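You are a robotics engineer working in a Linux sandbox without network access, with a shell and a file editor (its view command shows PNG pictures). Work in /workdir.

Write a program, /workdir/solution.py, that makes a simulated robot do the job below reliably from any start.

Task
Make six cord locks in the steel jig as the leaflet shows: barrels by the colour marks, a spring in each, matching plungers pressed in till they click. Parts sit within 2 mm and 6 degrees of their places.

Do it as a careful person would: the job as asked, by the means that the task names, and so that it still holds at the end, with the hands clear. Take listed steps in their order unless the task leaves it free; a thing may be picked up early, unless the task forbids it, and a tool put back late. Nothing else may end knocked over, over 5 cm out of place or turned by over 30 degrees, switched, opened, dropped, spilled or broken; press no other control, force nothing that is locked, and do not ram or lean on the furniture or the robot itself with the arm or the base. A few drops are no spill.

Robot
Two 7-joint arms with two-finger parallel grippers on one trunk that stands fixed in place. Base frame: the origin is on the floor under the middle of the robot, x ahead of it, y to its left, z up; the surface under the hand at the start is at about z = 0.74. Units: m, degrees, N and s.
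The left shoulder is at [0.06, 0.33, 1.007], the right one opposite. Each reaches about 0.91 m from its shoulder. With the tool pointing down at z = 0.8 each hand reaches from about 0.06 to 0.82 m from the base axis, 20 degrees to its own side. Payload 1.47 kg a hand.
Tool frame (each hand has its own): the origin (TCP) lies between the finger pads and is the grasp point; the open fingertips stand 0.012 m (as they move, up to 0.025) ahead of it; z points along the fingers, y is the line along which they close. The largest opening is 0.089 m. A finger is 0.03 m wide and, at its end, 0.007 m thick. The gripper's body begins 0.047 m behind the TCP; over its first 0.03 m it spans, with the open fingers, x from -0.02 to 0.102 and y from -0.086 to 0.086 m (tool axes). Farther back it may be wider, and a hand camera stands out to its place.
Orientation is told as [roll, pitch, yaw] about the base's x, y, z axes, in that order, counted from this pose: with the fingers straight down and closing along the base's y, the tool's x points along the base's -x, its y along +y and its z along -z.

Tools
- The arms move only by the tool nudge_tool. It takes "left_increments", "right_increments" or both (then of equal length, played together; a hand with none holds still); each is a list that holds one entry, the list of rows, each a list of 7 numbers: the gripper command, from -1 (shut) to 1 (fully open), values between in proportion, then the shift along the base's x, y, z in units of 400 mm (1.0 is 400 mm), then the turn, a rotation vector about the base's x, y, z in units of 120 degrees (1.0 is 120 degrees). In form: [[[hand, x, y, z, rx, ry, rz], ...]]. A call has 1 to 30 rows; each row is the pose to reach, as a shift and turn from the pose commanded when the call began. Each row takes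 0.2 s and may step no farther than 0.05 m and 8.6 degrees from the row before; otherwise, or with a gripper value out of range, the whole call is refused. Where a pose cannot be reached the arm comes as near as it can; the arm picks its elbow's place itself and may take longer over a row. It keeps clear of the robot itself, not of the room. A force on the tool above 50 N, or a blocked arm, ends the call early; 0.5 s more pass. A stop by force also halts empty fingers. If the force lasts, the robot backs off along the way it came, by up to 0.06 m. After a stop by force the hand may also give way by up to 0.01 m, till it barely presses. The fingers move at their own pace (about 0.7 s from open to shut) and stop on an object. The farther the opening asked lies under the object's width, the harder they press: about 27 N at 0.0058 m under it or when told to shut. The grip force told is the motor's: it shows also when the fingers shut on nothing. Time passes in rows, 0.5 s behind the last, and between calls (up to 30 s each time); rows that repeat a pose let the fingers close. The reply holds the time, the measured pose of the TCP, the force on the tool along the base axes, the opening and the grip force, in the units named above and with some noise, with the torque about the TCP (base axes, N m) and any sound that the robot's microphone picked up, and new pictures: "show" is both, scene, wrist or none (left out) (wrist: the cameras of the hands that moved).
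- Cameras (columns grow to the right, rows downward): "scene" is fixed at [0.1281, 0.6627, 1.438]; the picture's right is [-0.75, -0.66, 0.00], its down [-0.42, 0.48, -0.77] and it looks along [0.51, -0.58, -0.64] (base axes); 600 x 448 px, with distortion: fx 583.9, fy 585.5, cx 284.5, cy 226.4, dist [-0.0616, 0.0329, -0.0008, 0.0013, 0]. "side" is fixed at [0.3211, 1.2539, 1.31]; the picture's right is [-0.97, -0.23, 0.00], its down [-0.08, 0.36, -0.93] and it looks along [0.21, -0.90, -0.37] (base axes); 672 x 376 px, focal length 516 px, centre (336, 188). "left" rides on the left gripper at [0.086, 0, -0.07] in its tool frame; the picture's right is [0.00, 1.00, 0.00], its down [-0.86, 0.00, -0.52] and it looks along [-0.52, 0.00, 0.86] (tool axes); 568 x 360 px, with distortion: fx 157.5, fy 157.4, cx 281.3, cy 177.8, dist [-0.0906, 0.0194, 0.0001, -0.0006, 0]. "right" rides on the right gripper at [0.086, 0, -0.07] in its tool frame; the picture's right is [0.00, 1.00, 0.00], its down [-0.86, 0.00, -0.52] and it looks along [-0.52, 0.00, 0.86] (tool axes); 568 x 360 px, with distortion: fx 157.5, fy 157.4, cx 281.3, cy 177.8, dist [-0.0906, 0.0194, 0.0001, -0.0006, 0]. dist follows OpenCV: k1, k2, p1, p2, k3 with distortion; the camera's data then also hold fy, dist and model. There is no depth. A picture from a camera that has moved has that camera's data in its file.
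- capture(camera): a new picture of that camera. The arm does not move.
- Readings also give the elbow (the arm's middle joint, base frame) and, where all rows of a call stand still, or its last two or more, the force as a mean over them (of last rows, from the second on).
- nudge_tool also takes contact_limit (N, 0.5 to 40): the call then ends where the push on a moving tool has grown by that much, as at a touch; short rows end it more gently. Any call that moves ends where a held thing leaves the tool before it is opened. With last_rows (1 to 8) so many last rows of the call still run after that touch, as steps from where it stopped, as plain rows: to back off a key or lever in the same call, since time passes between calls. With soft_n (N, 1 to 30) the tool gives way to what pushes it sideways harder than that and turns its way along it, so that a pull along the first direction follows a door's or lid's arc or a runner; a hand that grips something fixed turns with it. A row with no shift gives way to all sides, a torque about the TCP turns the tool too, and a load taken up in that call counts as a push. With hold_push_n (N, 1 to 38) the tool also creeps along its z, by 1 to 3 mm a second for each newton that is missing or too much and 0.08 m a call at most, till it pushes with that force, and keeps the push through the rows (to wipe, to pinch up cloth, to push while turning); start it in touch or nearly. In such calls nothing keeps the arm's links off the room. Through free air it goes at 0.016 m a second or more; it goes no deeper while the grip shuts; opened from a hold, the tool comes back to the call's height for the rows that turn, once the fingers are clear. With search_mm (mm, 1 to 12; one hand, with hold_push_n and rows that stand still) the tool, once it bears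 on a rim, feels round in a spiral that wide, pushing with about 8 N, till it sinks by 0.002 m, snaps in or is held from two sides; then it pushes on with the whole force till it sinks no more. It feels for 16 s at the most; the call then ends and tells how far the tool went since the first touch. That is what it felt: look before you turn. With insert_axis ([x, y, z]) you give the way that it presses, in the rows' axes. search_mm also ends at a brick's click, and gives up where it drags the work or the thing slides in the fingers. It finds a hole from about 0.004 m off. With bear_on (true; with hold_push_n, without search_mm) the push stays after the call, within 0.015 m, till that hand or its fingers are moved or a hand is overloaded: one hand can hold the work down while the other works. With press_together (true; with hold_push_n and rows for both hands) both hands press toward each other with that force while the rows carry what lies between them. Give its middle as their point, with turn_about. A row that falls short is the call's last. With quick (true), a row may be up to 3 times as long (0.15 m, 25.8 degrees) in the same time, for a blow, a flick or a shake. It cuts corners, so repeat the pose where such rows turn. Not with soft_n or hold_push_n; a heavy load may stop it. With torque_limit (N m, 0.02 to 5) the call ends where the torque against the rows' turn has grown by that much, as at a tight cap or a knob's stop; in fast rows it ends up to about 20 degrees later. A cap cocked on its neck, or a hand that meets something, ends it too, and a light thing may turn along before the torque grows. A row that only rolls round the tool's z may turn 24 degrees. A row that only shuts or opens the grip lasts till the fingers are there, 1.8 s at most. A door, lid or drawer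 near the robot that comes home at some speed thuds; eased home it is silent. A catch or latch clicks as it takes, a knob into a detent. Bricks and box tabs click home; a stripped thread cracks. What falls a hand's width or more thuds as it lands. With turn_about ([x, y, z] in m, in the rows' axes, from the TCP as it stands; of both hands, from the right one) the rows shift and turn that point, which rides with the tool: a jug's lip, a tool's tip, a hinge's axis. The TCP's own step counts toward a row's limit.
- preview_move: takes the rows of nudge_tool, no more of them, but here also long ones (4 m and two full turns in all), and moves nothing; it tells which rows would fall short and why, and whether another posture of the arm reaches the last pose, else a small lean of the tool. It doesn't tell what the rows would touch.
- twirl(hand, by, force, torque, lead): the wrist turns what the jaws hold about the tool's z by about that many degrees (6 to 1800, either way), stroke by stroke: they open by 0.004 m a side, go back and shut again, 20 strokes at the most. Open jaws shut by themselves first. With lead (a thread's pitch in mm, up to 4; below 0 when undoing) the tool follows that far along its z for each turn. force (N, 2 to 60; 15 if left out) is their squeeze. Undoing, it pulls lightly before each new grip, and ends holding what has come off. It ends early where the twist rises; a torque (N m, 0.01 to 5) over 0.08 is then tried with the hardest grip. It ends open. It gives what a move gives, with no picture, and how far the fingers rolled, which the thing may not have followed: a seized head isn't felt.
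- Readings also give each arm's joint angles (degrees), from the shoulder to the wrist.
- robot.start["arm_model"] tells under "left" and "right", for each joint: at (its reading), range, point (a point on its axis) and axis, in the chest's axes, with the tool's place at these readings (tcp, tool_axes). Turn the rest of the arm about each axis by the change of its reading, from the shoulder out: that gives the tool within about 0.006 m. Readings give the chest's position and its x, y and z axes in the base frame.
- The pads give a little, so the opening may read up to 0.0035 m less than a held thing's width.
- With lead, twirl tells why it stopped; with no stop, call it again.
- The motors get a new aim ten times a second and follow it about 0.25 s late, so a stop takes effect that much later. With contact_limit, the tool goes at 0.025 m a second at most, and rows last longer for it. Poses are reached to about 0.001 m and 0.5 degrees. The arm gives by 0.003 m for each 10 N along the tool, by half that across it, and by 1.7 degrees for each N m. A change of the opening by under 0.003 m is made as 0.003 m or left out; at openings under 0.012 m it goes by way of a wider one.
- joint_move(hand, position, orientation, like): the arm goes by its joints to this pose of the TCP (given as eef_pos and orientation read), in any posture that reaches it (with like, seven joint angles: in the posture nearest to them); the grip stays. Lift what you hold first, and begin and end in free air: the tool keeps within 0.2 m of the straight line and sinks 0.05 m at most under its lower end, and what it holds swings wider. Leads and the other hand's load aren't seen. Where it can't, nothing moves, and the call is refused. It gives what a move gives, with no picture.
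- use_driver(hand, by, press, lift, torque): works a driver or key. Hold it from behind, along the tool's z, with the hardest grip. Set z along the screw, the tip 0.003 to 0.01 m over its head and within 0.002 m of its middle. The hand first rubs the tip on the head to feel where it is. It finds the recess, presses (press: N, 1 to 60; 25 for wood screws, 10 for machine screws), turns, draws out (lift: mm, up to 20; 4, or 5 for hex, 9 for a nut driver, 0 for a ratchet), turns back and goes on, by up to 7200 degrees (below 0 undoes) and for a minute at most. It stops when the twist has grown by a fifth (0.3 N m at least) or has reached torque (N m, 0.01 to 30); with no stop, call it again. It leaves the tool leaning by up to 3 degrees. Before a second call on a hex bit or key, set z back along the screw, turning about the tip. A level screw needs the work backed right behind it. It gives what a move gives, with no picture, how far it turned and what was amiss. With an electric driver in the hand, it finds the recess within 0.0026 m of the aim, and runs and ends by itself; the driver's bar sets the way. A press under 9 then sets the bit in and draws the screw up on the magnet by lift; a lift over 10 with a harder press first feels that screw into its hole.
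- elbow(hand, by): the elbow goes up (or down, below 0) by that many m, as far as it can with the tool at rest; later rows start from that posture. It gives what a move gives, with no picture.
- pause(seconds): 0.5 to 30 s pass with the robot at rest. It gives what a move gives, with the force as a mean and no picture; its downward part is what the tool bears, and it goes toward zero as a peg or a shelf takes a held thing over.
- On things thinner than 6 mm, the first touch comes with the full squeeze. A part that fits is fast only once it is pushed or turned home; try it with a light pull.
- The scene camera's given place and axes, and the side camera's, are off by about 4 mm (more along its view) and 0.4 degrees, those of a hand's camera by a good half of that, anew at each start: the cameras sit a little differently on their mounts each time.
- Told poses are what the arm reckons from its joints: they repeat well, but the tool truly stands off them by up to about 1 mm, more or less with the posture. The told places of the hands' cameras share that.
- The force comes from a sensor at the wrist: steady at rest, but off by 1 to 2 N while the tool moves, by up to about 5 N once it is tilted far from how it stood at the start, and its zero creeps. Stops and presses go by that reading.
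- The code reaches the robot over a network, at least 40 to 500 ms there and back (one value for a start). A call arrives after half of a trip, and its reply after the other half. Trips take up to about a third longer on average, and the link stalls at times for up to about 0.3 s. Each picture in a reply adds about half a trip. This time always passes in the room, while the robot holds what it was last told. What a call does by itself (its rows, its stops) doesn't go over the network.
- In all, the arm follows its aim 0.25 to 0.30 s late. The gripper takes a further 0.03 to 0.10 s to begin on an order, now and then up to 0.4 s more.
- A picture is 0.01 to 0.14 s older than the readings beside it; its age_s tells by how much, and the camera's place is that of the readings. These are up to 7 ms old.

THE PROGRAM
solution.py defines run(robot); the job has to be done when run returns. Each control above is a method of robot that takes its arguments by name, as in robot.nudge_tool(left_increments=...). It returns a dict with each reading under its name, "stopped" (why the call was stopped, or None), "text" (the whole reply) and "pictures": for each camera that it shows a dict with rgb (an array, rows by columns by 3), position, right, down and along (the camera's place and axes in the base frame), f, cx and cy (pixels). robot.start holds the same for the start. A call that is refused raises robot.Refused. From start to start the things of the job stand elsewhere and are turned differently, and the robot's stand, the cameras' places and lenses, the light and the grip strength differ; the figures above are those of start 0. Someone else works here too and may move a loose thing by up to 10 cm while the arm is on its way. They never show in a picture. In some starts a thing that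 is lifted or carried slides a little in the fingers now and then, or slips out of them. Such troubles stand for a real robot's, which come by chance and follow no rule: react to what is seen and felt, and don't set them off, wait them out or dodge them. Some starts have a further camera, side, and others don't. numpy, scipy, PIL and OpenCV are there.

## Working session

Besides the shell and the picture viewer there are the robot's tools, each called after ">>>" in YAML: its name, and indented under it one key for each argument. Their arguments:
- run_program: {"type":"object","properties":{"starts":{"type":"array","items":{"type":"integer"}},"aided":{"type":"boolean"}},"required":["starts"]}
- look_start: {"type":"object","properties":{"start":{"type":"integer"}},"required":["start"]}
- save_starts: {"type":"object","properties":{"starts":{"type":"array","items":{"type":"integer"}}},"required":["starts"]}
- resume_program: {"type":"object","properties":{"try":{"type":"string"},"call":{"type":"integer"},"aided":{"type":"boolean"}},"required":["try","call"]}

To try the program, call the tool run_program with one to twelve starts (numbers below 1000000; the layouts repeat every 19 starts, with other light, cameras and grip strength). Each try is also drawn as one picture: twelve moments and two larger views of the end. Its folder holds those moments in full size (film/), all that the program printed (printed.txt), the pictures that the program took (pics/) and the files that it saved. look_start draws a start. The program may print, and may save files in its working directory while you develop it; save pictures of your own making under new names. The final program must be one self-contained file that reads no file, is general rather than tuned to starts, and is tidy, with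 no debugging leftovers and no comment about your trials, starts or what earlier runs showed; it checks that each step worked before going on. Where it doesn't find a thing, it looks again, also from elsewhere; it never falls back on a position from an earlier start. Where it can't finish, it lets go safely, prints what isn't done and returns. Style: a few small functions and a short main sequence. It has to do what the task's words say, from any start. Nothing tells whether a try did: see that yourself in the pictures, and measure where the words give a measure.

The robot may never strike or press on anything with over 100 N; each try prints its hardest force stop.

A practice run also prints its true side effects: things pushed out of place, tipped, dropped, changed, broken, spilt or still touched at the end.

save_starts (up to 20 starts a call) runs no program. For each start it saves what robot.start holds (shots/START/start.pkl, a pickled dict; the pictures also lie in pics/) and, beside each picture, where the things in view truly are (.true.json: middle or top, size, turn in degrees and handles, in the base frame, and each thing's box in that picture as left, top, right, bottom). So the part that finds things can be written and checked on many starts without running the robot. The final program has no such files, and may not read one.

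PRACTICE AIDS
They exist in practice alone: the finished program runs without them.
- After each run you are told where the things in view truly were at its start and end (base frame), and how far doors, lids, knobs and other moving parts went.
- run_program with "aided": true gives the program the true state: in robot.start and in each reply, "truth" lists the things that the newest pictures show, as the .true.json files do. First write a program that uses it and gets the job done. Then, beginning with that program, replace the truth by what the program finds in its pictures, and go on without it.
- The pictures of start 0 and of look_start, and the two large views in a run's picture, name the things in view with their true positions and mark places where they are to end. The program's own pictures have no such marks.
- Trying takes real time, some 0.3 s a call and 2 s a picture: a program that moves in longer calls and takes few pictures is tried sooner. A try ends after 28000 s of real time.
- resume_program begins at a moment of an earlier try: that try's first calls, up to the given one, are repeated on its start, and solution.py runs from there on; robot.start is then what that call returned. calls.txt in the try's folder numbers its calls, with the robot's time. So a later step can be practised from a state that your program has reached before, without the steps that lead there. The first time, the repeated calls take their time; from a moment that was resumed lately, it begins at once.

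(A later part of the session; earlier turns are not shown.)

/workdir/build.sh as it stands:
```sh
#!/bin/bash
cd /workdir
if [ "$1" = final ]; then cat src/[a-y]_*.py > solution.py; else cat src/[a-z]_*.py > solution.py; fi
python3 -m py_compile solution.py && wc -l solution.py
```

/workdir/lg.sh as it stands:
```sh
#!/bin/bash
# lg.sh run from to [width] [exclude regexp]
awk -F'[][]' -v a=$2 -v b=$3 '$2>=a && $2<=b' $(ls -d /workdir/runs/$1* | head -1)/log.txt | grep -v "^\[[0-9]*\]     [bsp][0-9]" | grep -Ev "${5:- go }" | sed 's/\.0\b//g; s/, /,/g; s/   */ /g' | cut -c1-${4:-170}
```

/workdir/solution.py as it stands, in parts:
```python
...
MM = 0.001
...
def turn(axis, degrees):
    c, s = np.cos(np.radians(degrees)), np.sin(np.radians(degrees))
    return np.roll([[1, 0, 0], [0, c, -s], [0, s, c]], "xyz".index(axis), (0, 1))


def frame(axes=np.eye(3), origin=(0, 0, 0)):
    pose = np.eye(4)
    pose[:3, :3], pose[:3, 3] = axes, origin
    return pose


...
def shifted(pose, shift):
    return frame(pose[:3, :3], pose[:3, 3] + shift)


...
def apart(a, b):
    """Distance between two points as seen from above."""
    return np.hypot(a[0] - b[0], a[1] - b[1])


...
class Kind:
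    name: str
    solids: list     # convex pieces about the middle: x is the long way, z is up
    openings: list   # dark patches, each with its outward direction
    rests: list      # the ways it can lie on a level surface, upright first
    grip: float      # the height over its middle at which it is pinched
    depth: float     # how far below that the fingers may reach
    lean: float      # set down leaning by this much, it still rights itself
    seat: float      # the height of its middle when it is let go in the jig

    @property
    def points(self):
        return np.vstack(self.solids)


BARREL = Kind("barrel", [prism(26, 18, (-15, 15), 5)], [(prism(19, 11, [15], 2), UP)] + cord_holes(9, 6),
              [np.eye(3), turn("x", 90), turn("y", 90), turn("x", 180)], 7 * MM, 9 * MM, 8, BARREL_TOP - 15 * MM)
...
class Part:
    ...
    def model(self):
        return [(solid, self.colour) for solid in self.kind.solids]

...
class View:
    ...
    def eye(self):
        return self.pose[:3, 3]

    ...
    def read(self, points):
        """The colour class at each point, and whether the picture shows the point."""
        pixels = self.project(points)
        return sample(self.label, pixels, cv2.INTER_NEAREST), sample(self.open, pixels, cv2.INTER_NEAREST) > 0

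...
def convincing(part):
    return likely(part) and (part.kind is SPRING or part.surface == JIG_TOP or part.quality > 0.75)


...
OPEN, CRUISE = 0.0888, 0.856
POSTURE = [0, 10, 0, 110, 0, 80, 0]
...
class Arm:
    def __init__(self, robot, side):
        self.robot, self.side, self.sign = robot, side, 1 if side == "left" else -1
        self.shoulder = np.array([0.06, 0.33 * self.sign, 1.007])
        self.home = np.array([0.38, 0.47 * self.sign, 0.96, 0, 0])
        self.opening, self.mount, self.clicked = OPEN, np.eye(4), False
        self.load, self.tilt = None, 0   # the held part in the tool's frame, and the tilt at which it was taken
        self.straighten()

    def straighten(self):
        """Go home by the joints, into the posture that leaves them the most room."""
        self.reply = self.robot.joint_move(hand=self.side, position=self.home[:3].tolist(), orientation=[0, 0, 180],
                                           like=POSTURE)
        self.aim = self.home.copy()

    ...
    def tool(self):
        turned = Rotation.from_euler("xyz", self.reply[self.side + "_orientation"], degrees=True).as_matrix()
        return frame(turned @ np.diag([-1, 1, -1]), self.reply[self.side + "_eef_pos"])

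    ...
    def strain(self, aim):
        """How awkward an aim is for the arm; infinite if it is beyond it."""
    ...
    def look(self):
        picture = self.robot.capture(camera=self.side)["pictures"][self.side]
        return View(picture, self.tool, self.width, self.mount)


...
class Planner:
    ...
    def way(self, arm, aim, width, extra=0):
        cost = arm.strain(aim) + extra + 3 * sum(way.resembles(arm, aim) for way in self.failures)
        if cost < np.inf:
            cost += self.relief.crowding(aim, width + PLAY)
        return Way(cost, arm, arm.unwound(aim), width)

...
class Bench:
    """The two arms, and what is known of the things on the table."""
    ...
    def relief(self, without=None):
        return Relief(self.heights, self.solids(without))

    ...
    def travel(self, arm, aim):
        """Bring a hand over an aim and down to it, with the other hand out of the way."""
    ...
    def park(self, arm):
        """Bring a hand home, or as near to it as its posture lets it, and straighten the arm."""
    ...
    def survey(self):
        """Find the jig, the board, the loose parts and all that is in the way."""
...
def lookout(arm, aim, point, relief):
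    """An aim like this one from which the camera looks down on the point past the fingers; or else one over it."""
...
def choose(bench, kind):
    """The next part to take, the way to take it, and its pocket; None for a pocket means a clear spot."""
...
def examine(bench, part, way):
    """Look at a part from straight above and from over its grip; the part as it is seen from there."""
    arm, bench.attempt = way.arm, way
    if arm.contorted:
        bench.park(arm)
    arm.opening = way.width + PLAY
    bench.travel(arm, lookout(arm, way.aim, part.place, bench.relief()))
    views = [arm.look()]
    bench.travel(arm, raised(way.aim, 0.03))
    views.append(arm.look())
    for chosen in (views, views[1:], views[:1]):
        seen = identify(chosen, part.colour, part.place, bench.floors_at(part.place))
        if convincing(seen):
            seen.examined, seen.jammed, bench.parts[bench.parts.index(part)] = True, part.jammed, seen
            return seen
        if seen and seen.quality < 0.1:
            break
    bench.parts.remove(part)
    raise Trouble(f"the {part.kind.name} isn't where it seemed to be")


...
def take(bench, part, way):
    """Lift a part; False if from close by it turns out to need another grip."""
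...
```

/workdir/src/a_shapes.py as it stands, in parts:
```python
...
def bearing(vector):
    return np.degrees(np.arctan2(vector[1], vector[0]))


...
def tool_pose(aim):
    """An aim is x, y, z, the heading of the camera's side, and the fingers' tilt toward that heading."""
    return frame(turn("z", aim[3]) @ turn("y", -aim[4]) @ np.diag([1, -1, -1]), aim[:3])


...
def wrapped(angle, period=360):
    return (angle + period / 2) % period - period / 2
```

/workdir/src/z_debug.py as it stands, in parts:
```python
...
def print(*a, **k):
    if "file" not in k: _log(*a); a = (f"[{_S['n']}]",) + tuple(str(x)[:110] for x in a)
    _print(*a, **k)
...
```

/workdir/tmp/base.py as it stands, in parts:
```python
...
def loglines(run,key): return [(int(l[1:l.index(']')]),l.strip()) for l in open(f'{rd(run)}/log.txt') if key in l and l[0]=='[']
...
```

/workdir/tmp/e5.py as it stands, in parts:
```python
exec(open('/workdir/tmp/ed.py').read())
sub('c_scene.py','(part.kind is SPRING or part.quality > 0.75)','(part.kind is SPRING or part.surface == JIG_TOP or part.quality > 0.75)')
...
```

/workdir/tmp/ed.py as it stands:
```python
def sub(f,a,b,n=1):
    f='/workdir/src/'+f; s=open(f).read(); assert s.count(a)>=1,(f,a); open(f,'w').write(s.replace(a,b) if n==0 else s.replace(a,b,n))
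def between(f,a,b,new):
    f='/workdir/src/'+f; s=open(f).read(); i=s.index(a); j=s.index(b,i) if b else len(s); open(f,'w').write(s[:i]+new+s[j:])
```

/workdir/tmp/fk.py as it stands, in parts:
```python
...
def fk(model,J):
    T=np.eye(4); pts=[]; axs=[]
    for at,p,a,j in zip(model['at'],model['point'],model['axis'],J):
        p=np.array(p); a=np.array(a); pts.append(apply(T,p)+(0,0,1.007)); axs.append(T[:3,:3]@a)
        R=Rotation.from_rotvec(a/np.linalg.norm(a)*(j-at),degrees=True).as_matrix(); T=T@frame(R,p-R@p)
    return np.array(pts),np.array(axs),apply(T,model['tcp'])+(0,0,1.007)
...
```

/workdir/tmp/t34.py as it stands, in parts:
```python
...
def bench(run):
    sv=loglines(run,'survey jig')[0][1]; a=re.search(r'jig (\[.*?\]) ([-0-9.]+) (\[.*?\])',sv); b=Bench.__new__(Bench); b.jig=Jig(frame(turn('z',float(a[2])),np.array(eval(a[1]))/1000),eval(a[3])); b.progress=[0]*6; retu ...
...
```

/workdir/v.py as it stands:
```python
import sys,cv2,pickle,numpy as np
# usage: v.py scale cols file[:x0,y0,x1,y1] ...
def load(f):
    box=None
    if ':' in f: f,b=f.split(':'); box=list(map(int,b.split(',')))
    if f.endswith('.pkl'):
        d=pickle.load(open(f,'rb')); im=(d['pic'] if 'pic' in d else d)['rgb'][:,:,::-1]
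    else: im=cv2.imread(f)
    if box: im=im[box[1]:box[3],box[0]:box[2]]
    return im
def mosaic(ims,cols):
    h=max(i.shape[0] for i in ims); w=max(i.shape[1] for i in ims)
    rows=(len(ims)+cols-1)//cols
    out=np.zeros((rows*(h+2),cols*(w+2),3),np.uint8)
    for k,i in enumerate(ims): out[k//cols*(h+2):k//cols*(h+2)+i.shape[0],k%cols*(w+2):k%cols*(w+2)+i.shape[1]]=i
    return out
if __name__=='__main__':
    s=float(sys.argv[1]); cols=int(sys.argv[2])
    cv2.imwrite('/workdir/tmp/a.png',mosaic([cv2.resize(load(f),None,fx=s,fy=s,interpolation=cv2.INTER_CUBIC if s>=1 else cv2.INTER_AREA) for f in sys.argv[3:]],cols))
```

```bash
cd /workdir; cat tmp/ed.py; cat > tmp/e6.py <<'E'
exec(open('/workdir/tmp/ed.py').read())
sub('f_job','''    """Look at a part from straight above and from over its grip; the part as it is seen from there."""''',
 '''    """Look at a part from straight above and at a slant, ending over its grip; the part as it is seen from there."""''')
sub('f_job','''    bench.travel(arm, lookout(arm, way.aim, part.place, bench.relief()))
    views = [arm.look()]
''','''    behind = way.aim + (*turn("z", way.aim[3])[:2, 0] * -0.09, CRUISE - way.aim[2], 0, 0)
    steep = way.aim[4] > 30 and arm.strain(behind) < np.inf
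    bench.travel(arm, behind if steep else lookout(arm, way.aim, part.place, bench.relief()))
    views = [arm.look()]
''')
sub('f_job','''        if convincing(seen):
            seen.examined''','''        if convincing(seen) and part.examined and not part.upright and apart(seen.place, part.place) < 3 * MM:
            return part
        if convincing(seen):
            seen.examined''')
E
python3 tmp/e6.py && ./build.sh && cat tmp/exp6.py >> solution.py
```

```text
def sub(f,a,b,n=1):
    f='/workdir/src/'+f; s=open(f).read(); assert s.count(a)>=1,(f,a); open(f,'w').write(s.replace(a,b) if n==0 else s.replace(a,b,n))
def between(f,a,b,new):
    f='/workdir/src/'+f; s=open(f).read(); i=s.index(a); j=s.index(b,i) if b else len(s); open(f,'w').write(s[:i]+new+s[j:])Traceback (most recent call last):
  File "/workdir/tmp/e6.py", line 2, in <module>
    sub('f_job','''    """Look at a part from straight above and from over its grip; the part as it is seen from there."""''',
    ~~~^^^^^^^^^^^^^^^^^^^^^^^^^^^^^^^^^^^^^^^^^^^^^^^^^^^^^^^^^^^^^^^^^^^^^^^^^^^^^^^^^^^^^^^^^^^^^^^^^^^^^^^^^^^^^^^^^^^^^^^
     '''    """Look at a part from straight above and at a slant, ending over its grip; the part as it is seen from there."""''')
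     ^^^^^^^^^^^^^^^^^^^^^^^^^^^^^^^^^^^^^^^^^^^^^^^^^^^^^^^^^^^^^^^^^^^^^^^^^^^^^^^^^^^^^^^^^^^^^^^^^^^^^^^^^^^^^^^^^^^^^^^^^^^^
  File "<string>", line 2, in sub
FileNotFoundError: [Errno 2] No such file or directory: '/workdir/src/f_job'
```

```bash
cd /workdir; sed -i "s#f='/workdir/src/'+f;#f='/workdir/src/'+f+('' if f.endswith('.py') else '.py');#" tmp/ed.py; python3 tmp/e6.py && ./build.sh && cat tmp/exp6.py >> solution.py
```

```text
1395 solution.py
```

>>> resume_program:
  try: "010_start2"
  call: 117
  aided: true

```text
start 2: the program ran to its end; ended at 395 s after 140 calls; force stops 0; side effects: flat barrel is still touched; picture: runs/028_start2/film.png
truly, at the start (base frame, m): steel lock jig middle [0.606, 0.165, 0.75], turned 151.0 degrees; red flat barrel middle [0.623, 0.347, 0.755], turned -141.0 degrees; blue flat barrel middle [0.567, 0.376, 0.755], turned -91.0 degrees; large lock spring middle [0.473, 0.008, 0.749], turned -175.0 degrees; yellow flat barrel middle [0.503, 0.399, 0.755], turned 119.0 degrees; large lock spring middle [0.463, -0.127, 0.749], turned 93.0 degrees; blue flat barrel middle [0.683, 0.305, 0.755], turned -24.0 degrees; large lock spring middle [0.37, -0.079, 0.749], turned -72.0 degrees; yellow flat barrel middle [0.708, 0.465, 0.755], turned 129.0 degrees; large lock spring middle [0.401, -0.14, 0.749], turned -7.0 degrees; red flat barrel middle [0.572, 0.318, 0.755], turned -97.0 degrees; large lock spring middle [0.385, -0.252, 0.749], turned 36.0 degrees; red flat plunger middle [0.668, -0.155, 0.761], turned -90.0 degrees; blue flat plunger middle [0.622, -0.097, 0.761], turned -90.0 degrees; yellow flat plunger middle [0.727, -0.311, 0.748], turned 180.0 degrees; blue flat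 plunger middle [0.622, -0.213, 0.761], turned -90.0 degrees
truly, at the end (base frame, m): steel lock jig middle [0.606, 0.165, 0.75], turned 151.0 degrees; red flat barrel middle [0.507, 0.213, 0.765], turned 151.0 degrees; large lock spring middle [0.686, -0.03, 0.749], turned -179.0 degrees; blue flat barrel middle [0.584, 0.171, 0.765], turned -28.0 degrees; large lock spring middle [0.469, -0.025, 0.745], turned -177.0 degrees; yellow flat barrel middle [0.623, 0.149, 0.765], turned 151.0 degrees; large lock spring middle [0.463, -0.127, 0.749], turned 93.0 degrees; blue flat barrel middle [0.661, 0.129, 0.765], turned -29.0 degrees; large lock spring middle [0.37, -0.079, 0.749], turned -72.0 degrees; yellow flat barrel middle [0.545, 0.192, 0.765], turned 151.0 degrees; large lock spring middle [0.401, -0.14, 0.749], turned -7.0 degrees; red flat barrel middle [0.375, 0.47, 0.935], turned -180.0 degrees; large lock spring middle [0.385, -0.252, 0.749], turned 36.0 degrees; red flat plunger middle [0.668, -0.155, 0.761], turned -90.0 degrees; blue flat plunger middle [0.622, -0.097, 0.761], turned -90.0 degrees; yellow flat plunger middle [0.727, -0.311, 0.748], turned 180.0 degrees
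[41] Trouble: the spring has jammed in pocket 1
[89] Trouble: the hand fell short of its aim
[92] Trouble: the hand fell short of its aim
[96] Trouble: it found no way there; nothing moved
[100] Trouble: it found no way there; nothing moved
[104] Trouble: it found no way there; nothing moved
[108] Trouble: it found no way there; nothing moved
[112] Trouble: it found no way there; nothing moved
[116] Trouble: it found no way there; nothing moved
[120] Trouble: it found no way there; nothing moved
[124] Trouble: it found no way there; nothing moved
[128] Trouble: it found no way there; nothing moved
[132] Trouble: it found no way there; nothing moved
[136] Trouble: it found no way there; nothing moved
[140] Trouble: it found no way there; nothing moved
[140] Not done: pocket 1 lacks its barrel, spring, plunger
[140] Not done: pocket 2 lacks its spring, plunger
[140] Not done: pocket 3 lacks its spring, plunger
[140] Not done: pocket 4 lacks its spring, plunger
[140] Not done: pocket 5 lacks its spring, plunger
[140] Not done: pocket 6 lacks its spring, plunger
[140] 0 of 6 cord locks are made.
[140] calls 140 real s 215 moves 161 pics 18
```

```bash
cd /workdir; ./lg.sh 028_start2 63 100 420 "in hand" | head -60
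```

```text
[63] survey jig [605.7,165.5,760] 151.4 [2,4,3,4,3,2] board 1 progress [0,1,1,1,1,1] {'barrel': 1,'spring': 11,'plunger': 6} mounts [[-1.5,0.6,-1.2],[0.3,2.5,-2.2]]
[63] CHOOSE barrel2@[699.5,106.1,765] up=[0,0,1] yaw=151 q=1.00 left [689.5,111.5,788.2,-29,60] cost 7.1 pocket None
[64] go l [610.7,154.9,856,-29,60] J [-49,39,63,124,-175,18,136]
[66] go l [689.5,111.5,818.2,-29,60] J [-35,57,56,104,-165,18,116]
[67] seen barrel2@[698.6,107.9,765] up=[-0,0,1] yaw=153 q=0.84 TRUE red barrel d=[1.4,-0.9,0] yaw=-28 tilt=0
[68] go l [688.5,113.1,818.2,-27,60] J [-35,56,56,105,-163,19,116]
[69] lower f=4 short=0 [688.5,113.1,788.2,-27,60] F [0.6,-0.1,0] w 27.2
[72] go l [500.9,80,800.6,-0,-20] J [-11,42,45,99,-20,69,41]
[73] lower f=4 short=1.8 [500.9,80,771.4,-0,-20] F [0.5,0.3,1] stop w 18
[75] CHOOSE barrel2@[479.9,80.1,756.8] up=[0.98,-0,0.18] yaw=-180 q=0.84 left [473.1,80.1,771,-0,0] cost 10.3 pocket None
[76] go l [393.7,80.3,842,-0,0] J [-25,2,62,138,-4,40,40]
[78] go l [473.1,80.1,801,-0,-0] J [-16,26,49,124,-29,42,52]
[79] seen barrel2@[482.5,80,752.8] up=[1,-0.01,-0] yaw=-179 q=0.90 TRUE red barrel d=[0.5,0,0.2] yaw=110 tilt=90
[79] CHOOSE barrel2@[482.5,80,752.8] up=[1,-0.01,-0] yaw=-179 q=0.90 left [464.2,80.1,769.1,-0,60] cost 4.6 pocket None
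[80] go l [374.2,80.7,856.3,-0,60] J [-27,-64,87,166,-39,-12,114]
[82] go l [464.2,80.3,799.1,-0,60] J [-56,-81,103,153,-29,-32,115]
[83] seen barrel2@[482.5,80.3,752.9] up=[-1,0,-0] yaw=2 q=0.84 TRUE red barrel d=[0.5,-0.3,0.1] yaw=110 tilt=90
[84] go l [464.2,80.1,799.1,-0,60] J [-56,-81,103,152,-29,-31,115]
[85] lower f=4 short=0 [464.2,80.1,769.1,-0,60] F [0.7,0.1,-0.5] w 27.2
[88] go l [451.7,8.3,787.8,-45,60] J [-80,-94,108,142,-13,-86,84]
[89] reply: ['left hand out of reach,approached as far as the arm can: row 12 (row 12: joint 6 at its end (1 is at the shoulder); short by 0 m and 7 degrees)']
[89] GO FAILED left ([451.7,8.3,787.8,-45,60],[-80.1,-93.7,107.9,142.5,-13.2,-85.7,83.7]) -> [[451.7,8.3,787.8,-45,-30]] at [451.7,8.3,787.8,-45,-16] [-0.2,-16.4,135.1] [-130.8,-81.4,129.4,29.6,-134.4,-95.2,161.7] 87|right_grasp_force: 0|right_joint angles: [-21.5,-22.9,-1.8,140.6,-1.1,62.4,-22.7]|right_elbow: [-0.0022,-0.307,1.297]|left joints allow a turn about the tool's z of: [340,-10]|chest position: [-0.0002,-0
[89] Trouble: the hand fell short of its aim
[91] reply: ['left hand out of reach,approached as far as the arm can: row 4 (row 4: joint 5,6,7 at its end (1 is at the shoulder); short by 0.017 m and 0 degr']
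[92] reply: ['left hand out of reach,approached as far as the arm can: row 1 (row 1: joint 5,6,7 at its end (1 is at the shoulder); short by 0.006 m and 0 degr']
[92] GO FAILED left ([451.4,8.6,839.5,-45,-16],[-135.6,-73,158.1,29.3,-161.9,-95.3,168.8]) -> [[451.4,8.6,856,-45,-16],[380,470,960,0,0],[380,470,960,0,0]] at [448.9,11.1,849.8,-45,-16] [-0.2,-15.9,135.1] [-134.9,-70.6,157.3,32.4,-161.7,-94.9,168.2] 0887|right_grasp_force: 0|right_joint angles: [-21.5,-22.9,-1.8,140.6,-1.1,62.4,-22.8]|right_elbow: [-0.0022,-0.307,1.297]|left joints allow a turn about the tool's z of:
[92] Trouble: the hand fell short of its aim
[95] go l [380,469.6,960,0,-0] J [-137,-22,98,112,-157,-67,132]
[96] Trouble: it found no way there; nothing moved
[99] go l [380,469.8,960,-0,-0] J [-138,-22,98,112,-156,-67,131]
[100] Trouble: it found no way there; nothing moved
```

```bash
cd /workdir; cat tmp/fk.py | head -40; cat > tmp/t43.py <<'E'
exec(open('/workdir/tmp/base.py').read())
seen=set()
for run in sorted(glob.glob('/workdir/runs/01[5-9]*')+glob.glob('/workdir/runs/02*')):
    run=run.split('/')[-1]
    try: L=loglines(run,' go ')
    except: continue
    for n,l in L:
        m=re.search(r'go (\w) (\[.*?\]) J (\[.*?\])',l)
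        if not m: continue
        a=np.array(eval(m[2]));a[:3]/=1000; J=eval(m[3]); sg=1 if m[1]=='l' else -1
        if a[4]<35 and J[5]>0 and abs(J[4])<115: continue
        sh=np.array([0.06,0.33*sg,1.007]); al=tool_pose(a)[:3,2]; w=a[:3]-0.2468*al-sh
        key=(sg,round(a[0]/0.05),round(a[1]/0.05),round(a[3]/20),round(a[4]/10),J[5]>0)
        if key in seen: continue
        seen.add(key)
        print(run[:3]+run[9:],n,m[1],np.round(a*[1000,1000,1000,1,1]).astype(int),'s%.2f'%np.linalg.norm(w),'D%4d'%(sg*wrapped(a[3]-bearing(w))),J)
E
python3 tmp/t43.py | cut -c1-120 | head -120
```

```text
exec(open('/workdir/tmp/base.py').read())
def fk(model,J):
    T=np.eye(4); pts=[]; axs=[]
    for at,p,a,j in zip(model['at'],model['point'],model['axis'],J):
        p=np.array(p); a=np.array(a); pts.append(apply(T,p)+(0,0,1.007)); axs.append(T[:3,:3]@a)
        R=Rotation.from_rotvec(a/np.linalg.norm(a)*(j-at),degrees=True).as_matrix(); T=T@frame(R,p-R@p)
    return np.array(pts),np.array(axs),apply(T,model['tcp'])+(0,0,1.007)
out,model=pickle.load(open('/workdir/runs/023_start2/w.pkl','rb'))
if __name__=='__main__':
  for tool,J,el in out:
    P,A,t=fk(model,J); print('wrist',P[5]*1000,'axis6',A[5],'fore',A[4],'J7pt',P[6][2].round(3),'tcp err',((t-tool[:3,3])*1000).round(0))
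  for J in ([-1,73,30,70,-19,-14,-18],):
    P,A,t=fk(model,J); print(P[3:]*1000,A[4:6],t)
  import glob
  # lowest wrist places that touched nothing
  m={s:pickle.load(open('/workdir/shots/0/start.pkl','rb'))['arm_model'][k] for s,k in (('l','left'),('r','right'))}
  for f in sorted(glob.glob('/workdir/runs/021*/log.txt')):
    for l in open(f):
        a=re.search(r'go (.) (\[.*?\]) J (\[.*\])',l)
        if a and eval(a[2])[4]>=50:
            P,A,t=fk(m[a[1]],eval(a[3])); aim=np.array(eval(a[2]))
            if P[5][2]<0.875: 
                T=tool_pose((*aim[:3]/1000,*aim[3:])); print(f[18:25],l[:6],aim,'wrist',(P[5]*1000).round(),'in tool',(apply(np.linalg.inv(T),P[5])*1000).round())
0162 46 l [651 134 856 -28  45] s0.45 D -13 [17, 26, 7, 110, 115, 2, -121]
0162 131 l [660 129 858 -28  45] s0.46 D -13 [-6, 29, 22, 125, -11, -16, -7]
0162 197 l [622 150 858 -29  45] s0.42 D -15 [-10, 23, 22, 134, -19, -20, -1]
0162 215 l [556 186 856 -29  35] s0.38 D -17 [-39, 14, 53, 145, 2, -7, -21]
0162 304 l [506 213 858 -29  45] s0.30 D -22 [-36, 0, 53, 143, 131, 11, -140]
0162 816 l [ 423    5  842 -134   60] s0.54 D-115 [-41, 82, 79, 109, -23, 66, -91]
0162 818 l [ 447   29  797 -135   60] s0.57 D-119 [-41, 86, 75, 103, -26, 68, -96]
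0162 1364 l [ 441   14  842 -120   60] s0.51 D-104 [-28, 40, 51, 118, 35, 55, -126]
0162 1366 l [ 458   44  797 -120   60] s0.52 D-108 [-28, 46, 47, 115, 31, 54, -130]
0162 1588 r [487 -26 842 135  60] s0.60 D-120 [144, -80, -104, 93, -18, 75, -98]
0162 1626 l [808 686 842  45  50] s0.65 D  25 [133, -69, -135, 60, -101, 38, 77]
0172 51 l [380 470 960   0   0] s0.40 D -23 [-92, 38, 96, 114, 141, -74, -162]
0172 226 r [ 726 -292  798  -89   50] s0.70 D 107 [28, 68, -20, 52, -29, 79, 116]
0172 228 r [ 728 -294  798  -91   50] s0.71 D 109 [26, 70, -20, 47, -28, 82, 116]
0172 309 r [ 419 -100  797    0   60] s0.29 D  57 [-99, -11, 148, 153, -121, 45, 166]
0210 397 l [463  80 798   0  50] s0.33 D  49 [52, 13, -12, 141, -117, 31, 151]
0210 464 l [468  92 798 -45  50] s0.30 D -24 [19, 11, 9, 142, 150, 25, -165]
0210 542 r [ 875 -135  799   29   40] s0.69 D -19 [4, 72, 18, 51, -2, 21, -24]
0210 548 r [440  15 800  90  40] s0.42 D -63 [-33, 44, 64, 138, -8, 5, -65]
0210 557 l [423  19 799   0  50] s0.36 D  60 [-3, 24, 56, 141, -109, 55, 140]
02110 271 r [661  69 797  86  60] s0.62 D -68 [-16, 72, 57, 86, 16, 23, -96]
02110 319 l [835  49 797 -31  60] s0.62 D -14 [2, 72, 26, 70, -16, -15, -17]
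02110 418 r [ 782 -117  797  -26   60] s0.62 D  56 [42, 58, -26, 80, -72, 28, 121]
02117 229 r [ 537 -331  799   75   50] s0.47 D -98 [-22, 24, 3, 124, 62, 58, -141]
02117 338 l [383 -20 796   1  60] s0.38 D  73 [15, 30, 52, 139, -109, 74, 150]
02117 450 l [385  -5 796 -45  60] s0.27 D   1 [49, 38, -2, 156, 2, -74, 2]
02117 497 r [385 -34 796  45  60] s0.24 D  -5 [81, 50, -40, 159, -9, -82, 31]
02117 534 r [ 653 -336  799  -60   50] s0.53 D  77 [16, 34, -4, 109, -72, 47, 130]
02118 237 l [ 578   64  814 -150   40] s0.68 D-134 [17, 57, -2, 60, 29, 94, -141]
02118 242 l [551  60 813 -15  50] s0.38 D  20 [79, 40, -49, 141, -6, -34, 41]
02118 258 l [408  96 797   0  60] s0.28 D  60 [47, 9, 5, 154, -120, 52, 163]
02118 286 l [540  62 811 -15  60] s0.35 D  22 [98, 73, -70, 143, -14, -51, 80]
02118 314 l [374 101 797   0  60] s0.26 D  66 [40, 6, 16, 159, -115, 54, 163]
02118 447 r [815  34 797  27  60] s0.63 D  -1 [25, 72, -3, 64, -17, -17, 18]
02118 496 r [426 -74 796  44  60] s0.25 D -17 [54, 9, -22, 154, 161, 44, -169]
02118 498 r [428 -76 796  46  60] s0.26 D -21 [53, 9, -23, 154, 160, 44, -169]
02118 533 r [786 -71 796 -31  60] s0.66 D  65 [45, 66, -27, 66, -53, 39, 110]
02122 118 l [618 528 797 102  60] s0.61 D 103 [11, 49, -16, 90, -51, 69, 132]
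02122 227 l [473  81 797 -30  60] s0.28 D   1 [13, 40, 20, 153, 5, -72, -14]
02122 298 l [582 266 835  -5  30] s0.40 D   2 [8, 12, -3, 141, -13, -4, 14]
02122 311 l [ 652 -200  820  -90   40] s0.70 D -57 [16, 72, 42, 52, -6, 42, -62]
02122 313 l [ 654 -202  820  -91   40] s0.70 D -58 [17, 73, 42, 50, -6, 43, -62]
02122 319 l [534 269 836  -5  41] s0.32 D   3 [-27, 13, 42, 155, 27, -28, -23]
02122 326 l [437  24 814 -45  40] s0.33 D  -8 [-3, 20, 43, 153, 13, -29, -25]
02122 374 l [641  42 798 -12  50] s0.47 D  20 [45, 42, -11, 119, 29, -29, -4]
02124 207 r [ 310 -104  797  -45   60] s0.40 D 120 [-39, -45, 114, 143, -15, 50, 129]
02124 324 r [ 706 -140  798   19   50] s0.49 D  -3 [16, 43, -3, 115, -13, -28, 9]
02124 374 r [342 -40 798  -1  50] s0.31 D  73 [-32, -54, 115, 159, 37, -5, 58]
02124 412 r [ 448 -243  799   16   50] s0.22 D  -6 [54, 37, -47, 168, -20, -70, 26]
02125 266 l [438  22 813 -45  30] s0.37 D  -7 [20, 12, 16, 149, -9, -10, -1]
02125 369 r [703   3 798  95  50] s0.68 D -82 [-7, 68, 41, 66, 17, 49, -97]
02125 407 r [ 770 -284  797  -30   60] s0.55 D  46 [42, 56, -45, 92, -87, 10, 140]
02126 208 r [ 457 -200  807   15   30] s0.29 D   4 [1, 4, 24, 162, 23, -16, -14]
02126 346 r [ 643 -294  796  -54   60] s0.51 D  78 [21, 36, -1, 111, -84, 56, 141]
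02127 65 l [559 148 812   0  30] s0.42 D  25 [64, 22, -40, 138, 4, -2, 25]
02127 369 l [362   0 798   0  50] s0.35 D  71 [34, 13, 28, 143, -97, 48, 146]
02127 405 r [ 718 -214  797   42   60] s0.51 D -45 [-50, 72, 66, 113, 17, -14, -91]
0214 321 r [462 -20 799   0  50] s0.38 D  55 [14, 20, 34, 136, -109, 45, 140]
0214 438 r [ 858 -262  796  -42   60] s0.68 D  60 [33, 73, -40, 60, -36, 29, 99]
0214 469 r [ 787 -224  797   54   60] s0.61 D -60 [-37, 69, 54, 87, 28, 16, -101]
0214 471 r [ 787 -222  797   47   60] s0.59 D -51 [-38, 70, 58, 92, 31, 5, -101]
0214 484 l [465  -5 796 -44  60] s0.32 D  -7 [2, 46, 36, 146, 0, -63, -29]
0222 0 l [585 693 950  34  80] s0.40 D  -1 [31, 36, -68, 125, 175, 41, -143]
0232 0 l [634 679 837  31  75] s0.45 D   0 [-6, 58, -32, 115, -1, -63, 28]
0232 0 l [634 679 801  31  66] s0.46 D   0 [-9, 57, -30, 115, -7, -54, 28]
0232 0 l [670 550 817   0  70] s0.45 D -30 [-15, 56, -22, 111, -35, -67, 25]
0232 0 l [636 425 833 -30  74] s0.44 D -59 [-14, 58, -23, 108, -59, -82, 24]
0232 0 l [636 425 818 -29  74] s0.44 D -58 [-14, 60, -22, 107, -58, -82, 24]
0232 0 l [776 745 808  30  68] s0.61 D   0 [-18, 76, -31, 68, -15, -30, 43]
0232 0 l [776 745 806  29  68] s0.61 D  -1 [-18, 76, -31, 66, -16, -30, 43]
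0232 0 l [806 537 817 -10  70] s0.58 D -35 [-21, 76, -21, 59, -55, -51, 53]
0232 0 l [806 537 811 -11  70] s0.59 D -36 [-21, 78, -21, 57, -56, -51, 54]
0232 0 l [423 766 833  80  74] s0.40 D  47 [10, 60, -40, 130, 55, -45, 21]
0242 66 l [690 112 818 -29  60] s0.46 D -14 [26, 35, -8, 107, 153, 24, -156]
0242 645 l [430  24 808  -1  60] s0.35 D  61 [74, 16, -19, 141, -110, 44, 157]
0262 233 l [613 155 818 -29  60] s0.38 D -17 [41, 24, -26, 128, 153, 34, -154]
0262 360 l [573 174 818 -29  60] s0.34 D -19 [38, 18, -24, 137, 154, 37, -159]
0262 362 l [574 176 818 -29  60] s0.34 D -20 [38, 18, -24, 137, 153, 37, -159]
0262 366 l [481  80 800   0 -20] s0.56 D  26 [12, 73, 46, 47, 149, -88, -138]
0262 413 l [368   5 799  47  60] s0.51 D 118 [72, 33, -2, 113, -51, 78, 149]
0272 66 l [689 112 818 -29  60] s0.46 D -14 [-32, 71, 67, 117, 22, -44, -78]
0272 82 l [463  80 799  -1  60] s0.32 D  51 [83, 18, -38, 144, -125, 38, 168]
0272 134 r [463  80 799  -2  60] s0.47 D  67 [37, 32, 25, 120, -105, 61, 143]
0272 318 l [463  79 799  -1  60] s0.32 D  51 [-56, -83, 103, 153, -29, -33, 116]
0282 80 l [374  81 856   0  60] s0.27 D  68 [-27, -64, 87, 166, -39, -12, 114]
```

```bash
cd /workdir; cat > tmp/t44.py <<'E'
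__name__='x'
exec(open('/workdir/tmp/fk.py').read())
m={s:pickle.load(open('/workdir/shots/0/start.pkl','rb'))['arm_model'][k] for s,k in (('l','left'),('r','right'))}
print(m['l']['range'],m['r']['range'])
for J in ([21,-23,2,140,1,62,-22],[0,-20,0,130,0,0,0],[0,-30,0,130,0,0,0],[0,-30,0,120,0,10,0],[0,-40,0,130,0,0,0],[-137,-22,98,112,-157,-67,132]):
    P,A,t=fk(m['l'],J); print(J,t*1000,A[6],'wrist',P[5]*1000,'elbow',P[3]*1000)
E
python3 tmp/t44.py
```

```text
[[-175.0, 175.0], [-116.0, 118.0], [-175.0, 175.0], [-3.0, 181.0], [-175.0, 175.0], [-95.0, 178.0], [-175.0, 175.0]] [[-175.0, 175.0], [-116.0, 118.0], [-175.0, 175.0], [-3.0, 181.0], [-175.0, 175.0], [-95.0, 178.0], [-175.0, 175.0]]
[21, -23, 2, 140, 1, 62, -22] [385.74 189.86 965.23] [-0.02  0.01  1.  ] wrist [ 311.67  220.91 1210.76] elbow [  -2.48  351.95 1297.2 ]
[0, -20, 0, 130, 0, 0, 0] [ 615.51  329.91 1243.08] [-0.94  0.    0.34] wrist [ 357.51  329.93 1256.03] elbow [   9.12  329.93 1300.27]
[0, -30, 0, 130, 0, 0, 0] [ 566.08  329.91 1335.95] [-0.98  0.    0.17] wrist [ 309.74  329.93 1303.91] elbow [ -41.04  329.93 1286.98]
[0, -30, 0, 120, 0, 10, 0] [ 557.81  329.9  1396.61] [-0.98  0.    0.17] wrist [ 301.47  329.93 1364.57] elbow [ -41.04  329.93 1286.98]
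[0, -40, 0, 130, 0, 0, 0] [ 501.27  329.91 1418.83] [-1.  0. -0.] wrist [ 254.39  329.93 1342.77] elbow [ -88.12  329.93 1265.18]
[-137, -22, 98, 112, -157, -67, 132] [377.95 468.17 959.11] [ 0.01 -0.    1.  ] wrist [ 432.1   523.48 1205.56] elbow [ 180.73  288.54 1275.9 ]
```

```bash
cd /workdir; cat > tmp/exp7.py <<'E'

def _fk(model,J):
    T=np.eye(4)
    for at,p,a,j in zip(model['at'],model['point'],model['axis'],J):
        p=np.array(p); a=np.array(a); R=Rotation.from_rotvec(a/np.linalg.norm(a)*(j-at),degrees=True).as_matrix(); T=T@frame(R,p-R@p)
    return T
def run(robot):
    arm=Arm(robot,"left"); m=robot.start["arm_model"]["left"]; J=lambda: np.array(arm.reply["left_joint angles"])
    T0=np.linalg.inv(_fk(m,J()))@shifted(arm.tool,(0,0,-1.007))
    def jm(tool,like):
        o=Rotation.from_matrix(tool[:3,:3]@np.diag([-1,1,-1])).as_euler("xyz",degrees=True)
        try: arm.reply=robot.joint_move(hand="left",position=tool[:3,3].tolist(),orientation=o.tolist(),**({} if like is None else dict(like=list(map(float,like))))); return True
        except robot.Refused as e: return False
    def to(goal):
        for q in np.linspace(J(),goal,6)[1:]:
            t=shifted(_fk(m,q)@T0,(0,0,1.007))
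            if t[2,3]<0.87 or not jm(t,q): print("  prep failed",q.round(),t[:3,3].round(2)); return False
        return True
    S=np.array([0,-30,0,130,0,0,0]); ahead=tool_pose((0.57,0.33,1.335,0,80)); home=tool_pose(arm.home)
    for bad in ([-137,-22,98,112,-157,-67,132],[-92,38,96,114,141,-74,-162],[12,50,46,47,149,-88,-138],[-130,-70,157,32,-161,-94,168],[-56,-70,103,140,-29,-32,115],[133,-60,-135,60,-101,38,77],[98,50,-70,130,-14,-51,80],[54,-10,-22,140,161,44,-169]):
        mid=np.array(bad,float); mid[5]=0; mid[1]*=0.4; mid[3]=100
        if not (to(S) and to(mid) and to(np.array(bad))): continue
        print("bad",J().round(),arm.tool[:3,3].round(2))
        if jm(home,POSTURE): print("   direct",J().round()); continue
        print("   ahead/own",jm(ahead,J()),J().round()); print("   ahead/posture",jm(ahead,S),J().round()); print("   home",jm(home,POSTURE),J().round())
E
./build.sh final && cat tmp/exp7.py >> solution.py
```

```text
1322 solution.py
```

>>> run_program:
  starts: [2]
  aided: true

```text
start 2: the program ran to its end; ended at 159 s after 111 calls; force stops 0; side effects: none; picture: runs/029_start2/film.png
truly, at the start (base frame, m): steel lock jig middle [0.606, 0.165, 0.75], turned 151.0 degrees; red flat barrel middle [0.623, 0.347, 0.755], turned -141.0 degrees; blue flat barrel middle [0.567, 0.376, 0.755], turned -91.0 degrees; large lock spring middle [0.473, 0.008, 0.749], turned -175.0 degrees; yellow flat barrel middle [0.503, 0.399, 0.755], turned 119.0 degrees; large lock spring middle [0.463, -0.127, 0.749], turned 93.0 degrees; blue flat barrel middle [0.683, 0.305, 0.755], turned -24.0 degrees; large lock spring middle [0.37, -0.079, 0.749], turned -72.0 degrees; yellow flat barrel middle [0.708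, 0.465, 0.755], turned 129.0 degrees; large lock spring middle [0.401, -0.14, 0.749], turned -7.0 degrees; red flat barrel middle [0.572, 0.318, 0.755], turned -97.0 degrees; large lock spring middle [0.385, -0.252, 0.749], turned 36.0 degrees; red flat plunger middle [0.668, -0.155, 0.761], turned -90.0 degrees; blue flat plunger middle [0.622, -0.097, 0.761], turned -90.0 degrees; yellow flat plunger middle [0.727, -0.311, 0.748], turned 180.0 degrees; blue flat plunger middle [0.622, -0.213, 0.761], turned -90.0 degrees
truly, at the end (base frame, m): steel lock jig middle [0.606, 0.165, 0.75], turned 151.0 degrees; red flat barrel middle [0.623, 0.347, 0.755], turned -141.0 degrees; blue flat barrel middle [0.567, 0.376, 0.755], turned -91.0 degrees; large lock spring middle [0.473, 0.008, 0.749], turned -175.0 degrees; yellow flat barrel middle [0.503, 0.399, 0.755], turned 119.0 degrees; large lock spring middle [0.463, -0.127, 0.749], turned 93.0 degrees; blue flat barrel middle [0.683, 0.305, 0.755], turned -24.0 degrees; large lock spring middle [0.37, -0.079, 0.749], turned -72.0 degrees; yellow flat barrel middle [0.708, 0.465, 0.755], turned 129.0 degrees; large lock spring middle [0.401, -0.14, 0.749], turned -7.0 degrees; red flat barrel middle [0.572, 0.318, 0.755], turned -97.0 degrees; large lock spring middle [0.385, -0.252, 0.749], turned 36.0 degrees; red flat plunger middle [0.668, -0.155, 0.761], turned -90.0 degrees; blue flat plunger middle [0.622, -0.097, 0.761], turned -90.0 degrees; yellow flat plunger middle [0.727, -0.311, 0.748], turned 180.0 degrees; blue flat plunger middle [0.622, -0.213, 0.761], turned -90.0 degrees
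bad [-135.  -27.   93.  113. -152.  -69.  127.] [0.38 0.47 0.96]
   direct [-25. -23.   1. 141.   0.  62. -24.]
bad [ -92.   40.   97.  114.  140.  -75. -161.] [0.38 0.47 0.96]
   direct [-23. -23.  -0. 140.   0.  63. -24.]
  prep failed [  12.   20.   46.  100.  149.    0. -138.] [ 0.47 -0.2   1.04]
  prep failed [-132.  -44.  159.   73. -157.  -37.  163.] [ 0.57 -0.05  0.85]
  prep failed [-45. -28.  82. 106. -23.  -0.  92.] [ 0.47 -0.19  1.27]
bad [ 132.  -61. -131.   60. -104.   40.   77.] [0.82 0.71 0.97]
   direct [-23. -23.  -0. 141.  -0.  62. -23.]
bad [ 96.  46. -66. 130. -12. -50.  74.] [ 0.54 -0.1   0.97]
   direct [-23. -23.  -1. 141.  -0.  62. -24.]
bad [  50.  -10.  -18.  140.  161.   44. -169.] [0.52 0.   1.08]
   direct [-23. -23.  -0. 141.  -0.  62. -24.]
```

```bash
cd /workdir; cat > tmp/e7.py <<'E'
exec(open('/workdir/tmp/ed.py').read())
between('d_arm','''    def straighten(self):''','''    @property
    def tool(self):''','''    def swing(self, aim, like):
        """Go to an aim by the joints, into the posture that is nearest to this one."""
        turned = Rotation.from_matrix(tool_pose(aim)[:3, :3] @ np.diag([-1, 1, -1])).as_euler("xyz", degrees=True)
        self.reply = self.robot.joint_move(hand=self.side, position=aim[:3].tolist(), orientation=turned.tolist(), like=like)
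        self.aim = aim.copy()

    def straighten(self):
        """Go home into the posture that leaves the joints the most room; a wound-up wrist is stretched on the way."""
        try:
            self.swing(self.home, POSTURE)
        except self.robot.Refused:
            ahead = np.array([0.57, self.shoulder[1], 1.335, 0, 80])
            for aim, like in ((ahead, self.angles), (ahead, POSTURE), (self.home, POSTURE)):
                self.swing(aim, like)

    @property
    def angles(self):
        return list(self.reply[self.side + "_joint angles"])

    @property
    def contorted(self):
        return (abs(np.array(self.angles)[[0, 2, 4]]) > (75, 75, 115)).any()

''')
sub('d_arm','''        self.opening, self.mount, self.clicked = OPEN, np.eye(4), False
''','''        self.reply, self.opening, self.mount, self.clicked = robot.start, OPEN, np.eye(4), False
''')
E
python3 tmp/e7.py; cat > tmp/exp8.py <<'E'

_sw=Arm.swing
def _s(self,aim,like):
    try: _sw(self,aim,like); print(self.side,aim,"ok",self.angles)
    except Exception as e: print(self.side,aim,"refused",e); raise
Arm.swing=_s
def run(robot):
    print(robot.start["left_joint angles"]); Bench(robot)
E
./build.sh final && cat tmp/exp8.py >> solution.py; grep -n "" runs/028_start2/calls.txt | sed -n '205,216p' | cut -c1-150
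```

```text
1335 solution.py
205:205 349.2 s nudge_tool
206:206 352.2 s nudge_tool
207:207 353.0 s nudge_tool
208:208 354.5 s nudge_tool
209:209 355.5 s nudge_tool
210:210 356.3 s nudge_tool
211:211 357.1 s nudge_tool
212:212 360.8 s nudge_tool
213:213 361.6 s nudge_tool
214:214 362.4 s nudge_tool
215:215 363.9 s nudge_tool
216:216 364.8 s nudge_tool
```

>>> resume_program:
  try: "028_start2"
  call: 212
  aided: true

```text
start 2: the program ran to its end; ended at 366 s after 2 calls; force stops 0; side effects: none; picture: runs/030_start2/film.png
truly, at the start (base frame, m): steel lock jig middle [0.606, 0.165, 0.75], turned 151.0 degrees; red flat barrel middle [0.623, 0.347, 0.755], turned -141.0 degrees; blue flat barrel middle [0.567, 0.376, 0.755], turned -91.0 degrees; large lock spring middle [0.473, 0.008, 0.749], turned -175.0 degrees; yellow flat barrel middle [0.503, 0.399, 0.755], turned 119.0 degrees; large lock spring middle [0.463, -0.127, 0.749], turned 93.0 degrees; blue flat barrel middle [0.683, 0.305, 0.755], turned -24.0 degrees; large lock spring middle [0.37, -0.079, 0.749], turned -72.0 degrees; yellow flat barrel middle [0.708, 0.465, 0.755], turned 129.0 degrees; large lock spring middle [0.401, -0.14, 0.749], turned -7.0 degrees; red flat barrel middle [0.572, 0.318, 0.755], turned -97.0 degrees; large lock spring middle [0.385, -0.252, 0.749], turned 36.0 degrees; red flat plunger middle [0.668, -0.155, 0.761], turned -90.0 degrees; blue flat plunger middle [0.622, -0.097, 0.761], turned -90.0 degrees; yellow flat plunger middle [0.727, -0.311, 0.748], turned 180.0 degrees; blue flat plunger middle [0.622, -0.213, 0.761], turned -90.0 degrees
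truly, at the end (base frame, m): steel lock jig middle [0.606, 0.165, 0.75], turned 151.0 degrees; red flat barrel middle [0.507, 0.213, 0.765], turned 151.0 degrees; blue flat barrel middle [0.584, 0.171, 0.765], turned -28.0 degrees; large lock spring middle [0.523, -0.197, 0.745], turned 85.0 degrees; yellow flat barrel middle [0.623, 0.149, 0.765], turned 151.0 degrees; large lock spring middle [0.463, -0.127, 0.749], turned 93.0 degrees; blue flat barrel middle [0.661, 0.129, 0.765], turned -29.0 degrees; large lock spring middle [0.37, -0.079, 0.749], turned -72.0 degrees; yellow flat barrel middle [0.545, 0.192, 0.765], turned 151.0 degrees; large lock spring middle [0.401, -0.14, 0.749], turned -7.0 degrees; red flat barrel middle [0.431, 0.014, 0.749], turned -58.0 degrees; large lock spring middle [0.385, -0.252, 0.749], turned 36.0 degrees; red flat plunger middle [0.668, -0.155, 0.761], turned -90.0 degrees; blue flat plunger middle [0.622, -0.097, 0.761], turned -90.0 degrees; yellow flat plunger middle [0.727, -0.311, 0.748], turned 180.0 degrees; blue flat plunger middle [0.622, -0.213, 0.761], turned -90.0 degrees
[-137.5, -22.4, 98.0, 112.1, -156.0, -66.6, 131.1]
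right [ 0.38 -0.47  0.96  0.    0.  ] ok [-21.5, -22.9, -1.8, 140.6, -1.1, 62.4, -22.8]
left [0.38 0.47 0.96 0.   0.  ] ok [-23.7, -23.0, 0.1, 140.8, 0.1, 62.2, -23.6]
```

```bash
cd /workdir; python3 - <<'E'
s=open('tmp/exp7.py').read()
s=s.replace('''arm=Arm(robot,"left"); m=''','''b=Bench(robot); b.survey(); part,way,pocket=choose(b,BARREL); print(take(b,part,way),way.arm.side); arm=way.arm; b.park(arm); m=''')
s=s.replace('''for bad in ([-137,-22,98,112,-157,-67,132],[-92,38,96,114,141,-74,-162],[12,50,46,47,149,-88,-138],[-130,-70,157,32,-161,-94,168],[-56,-70,103,140,-29,-32,115],[133,-60,-135,60,-101,38,77],[98,50,-70,130,-14,-51,80],[54,-10,-22,140,161,44,-169]):''',
'''for bad in ([-137,-22,98,112,-157,-67,132],[-140,-20,102,112,-160,-66,135],[-92,38,96,114,141,-74,-162],[-150,-30,150,100,-170,-70,170],[133,-60,-135,60,-101,38,77],[98,50,-70,130,-14,-51,80]):''')
s=s.replace('''        if jm(home,POSTURE): print("   direct",J().round()); continue
''','''        keep=J()
        if jm(home,POSTURE):
            print("   direct",J().round(),arm.width)
            if not (to(S) and to(mid) and to(np.array(bad))): continue
''')
s=s.replace('''print("   ahead/posture",jm(ahead,S)''','''print("   ahead/posture",jm(ahead,POSTURE)''')
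open('tmp/exp9.py','w').write(s)
E
./build.sh final && cat tmp/exp9.py >> solution.py
```

```text
1335 solution.py
```

>>> run_program:
  starts: [2]
  aided: true

```text
start 2: the program ran to its end; ended at 224 s after 159 calls; force stops 0; side effects: flat barrel is still touched; picture: runs/031_start2/film.png
truly, at the start (base frame, m): steel lock jig middle [0.606, 0.165, 0.75], turned 151.0 degrees; red flat barrel middle [0.623, 0.347, 0.755], turned -141.0 degrees; blue flat barrel middle [0.567, 0.376, 0.755], turned -91.0 degrees; large lock spring middle [0.473, 0.008, 0.749], turned -175.0 degrees; yellow flat barrel middle [0.503, 0.399, 0.755], turned 119.0 degrees; large lock spring middle [0.463, -0.127, 0.749], turned 93.0 degrees; blue flat barrel middle [0.683, 0.305, 0.755], turned -24.0 degrees; large lock spring middle [0.37, -0.079, 0.749], turned -72.0 degrees; yellow flat barrel middle [0.708, 0.465, 0.755], turned 129.0 degrees; large lock spring middle [0.401, -0.14, 0.749], turned -7.0 degrees; red flat barrel middle [0.572, 0.318, 0.755], turned -97.0 degrees; large lock spring middle [0.385, -0.252, 0.749], turned 36.0 degrees; red flat plunger middle [0.668, -0.155, 0.761], turned -90.0 degrees; blue flat plunger middle [0.622, -0.097, 0.761], turned -90.0 degrees; yellow flat plunger middle [0.727, -0.311, 0.748], turned 180.0 degrees; blue flat plunger middle [0.622, -0.213, 0.761], turned -90.0 degrees
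truly, at the end (base frame, m): steel lock jig middle [0.606, 0.165, 0.75], turned 151.0 degrees; red flat barrel middle [0.623, 0.347, 0.755], turned -141.0 degrees; blue flat barrel middle [0.567, 0.376, 0.755], turned -91.0 degrees; large lock spring middle [0.473, 0.008, 0.749], turned -175.0 degrees; yellow flat barrel middle [0.503, 0.399, 0.755], turned 119.0 degrees; large lock spring middle [0.463, -0.127, 0.749], turned 93.0 degrees; blue flat barrel middle [0.683, 0.305, 0.755], turned -24.0 degrees; large lock spring middle [0.37, -0.079, 0.749], turned -72.0 degrees; yellow flat barrel middle [0.708, 0.465, 0.755], turned 129.0 degrees; large lock spring middle [0.401, -0.14, 0.749], turned -7.0 degrees; red flat barrel middle [0.382, 0.47, 0.938], turned -90.0 degrees; large lock spring middle [0.385, -0.252, 0.749], turned 36.0 degrees; red flat plunger middle [0.668, -0.155, 0.761], turned -90.0 degrees; blue flat plunger middle [0.622, -0.097, 0.761], turned -90.0 degrees; yellow flat plunger middle [0.727, -0.311, 0.748], turned 180.0 degrees; blue flat plunger middle [0.622, -0.213, 0.761], turned -90.0 degrees
True left
bad [-136.  -27.   93.  113. -152.  -69.  126.] [0.38 0.47 0.96]
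   ahead/own True [-86. -35.  41. 105. -91. -50. 114.]
   ahead/posture False [-86. -35.  41. 105. -91. -50. 114.]
   home False [-86. -35.  41. 105. -91. -50. 114.]
bad [-137.  -25.   95.  113. -155.  -68.  129.] [0.37 0.47 0.96]
   ahead/own True [-86. -35.  42. 105. -91. -50. 115.]
   ahead/posture False [-86. -35.  42. 105. -91. -50. 115.]
   home False [-86. -35.  42. 105. -91. -50. 115.]
bad [ -92.   40.   97.  114.  140.  -75. -160.] [0.38 0.47 0.96]
   ahead/own True [-127.   23.  154.  103.  113.  -32. -122.]
   ahead/posture False [-127.   23.  154.  103.  113.  -32. -122.]
   home False [-127.   23.  154.  103.  113.  -32. -122.]
bad [-142.  -33.  139.  100. -164.  -71.  164.] [0.42 0.29 0.88]
   ahead/own False [-142.  -33.  139.  100. -164.  -71.  164.]
   ahead/posture False [-142.  -33.  139.  100. -164.  -71.  164.]
   home False [-142.  -33.  139.  100. -164.  -71.  164.]
bad [ 132.  -62. -131.   60. -104.   40.   77.] [0.82 0.7  0.97]
   direct [-23. -23.  -1. 141.  -0.  62. -23.] 0.026
   ahead/own True [ 46. -38. -37. 121. -77.  19.  57.]
   ahead/posture True [-35. -34.  31. 122.  68.  12. -52.]
   home True [-23. -23.  -0. 140.   0.  63. -24.]
bad [ 97.  47. -67. 130. -12. -50.  75.] [ 0.54 -0.09  0.97]
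   ahead/own False [ 97.  47. -67. 130. -12. -50.  75.]
   ahead/posture True [-35. -34.  31. 122.  68.  12. -53.]
   home True [-23. -23.  -0. 141.  -0.  62. -24.]
```

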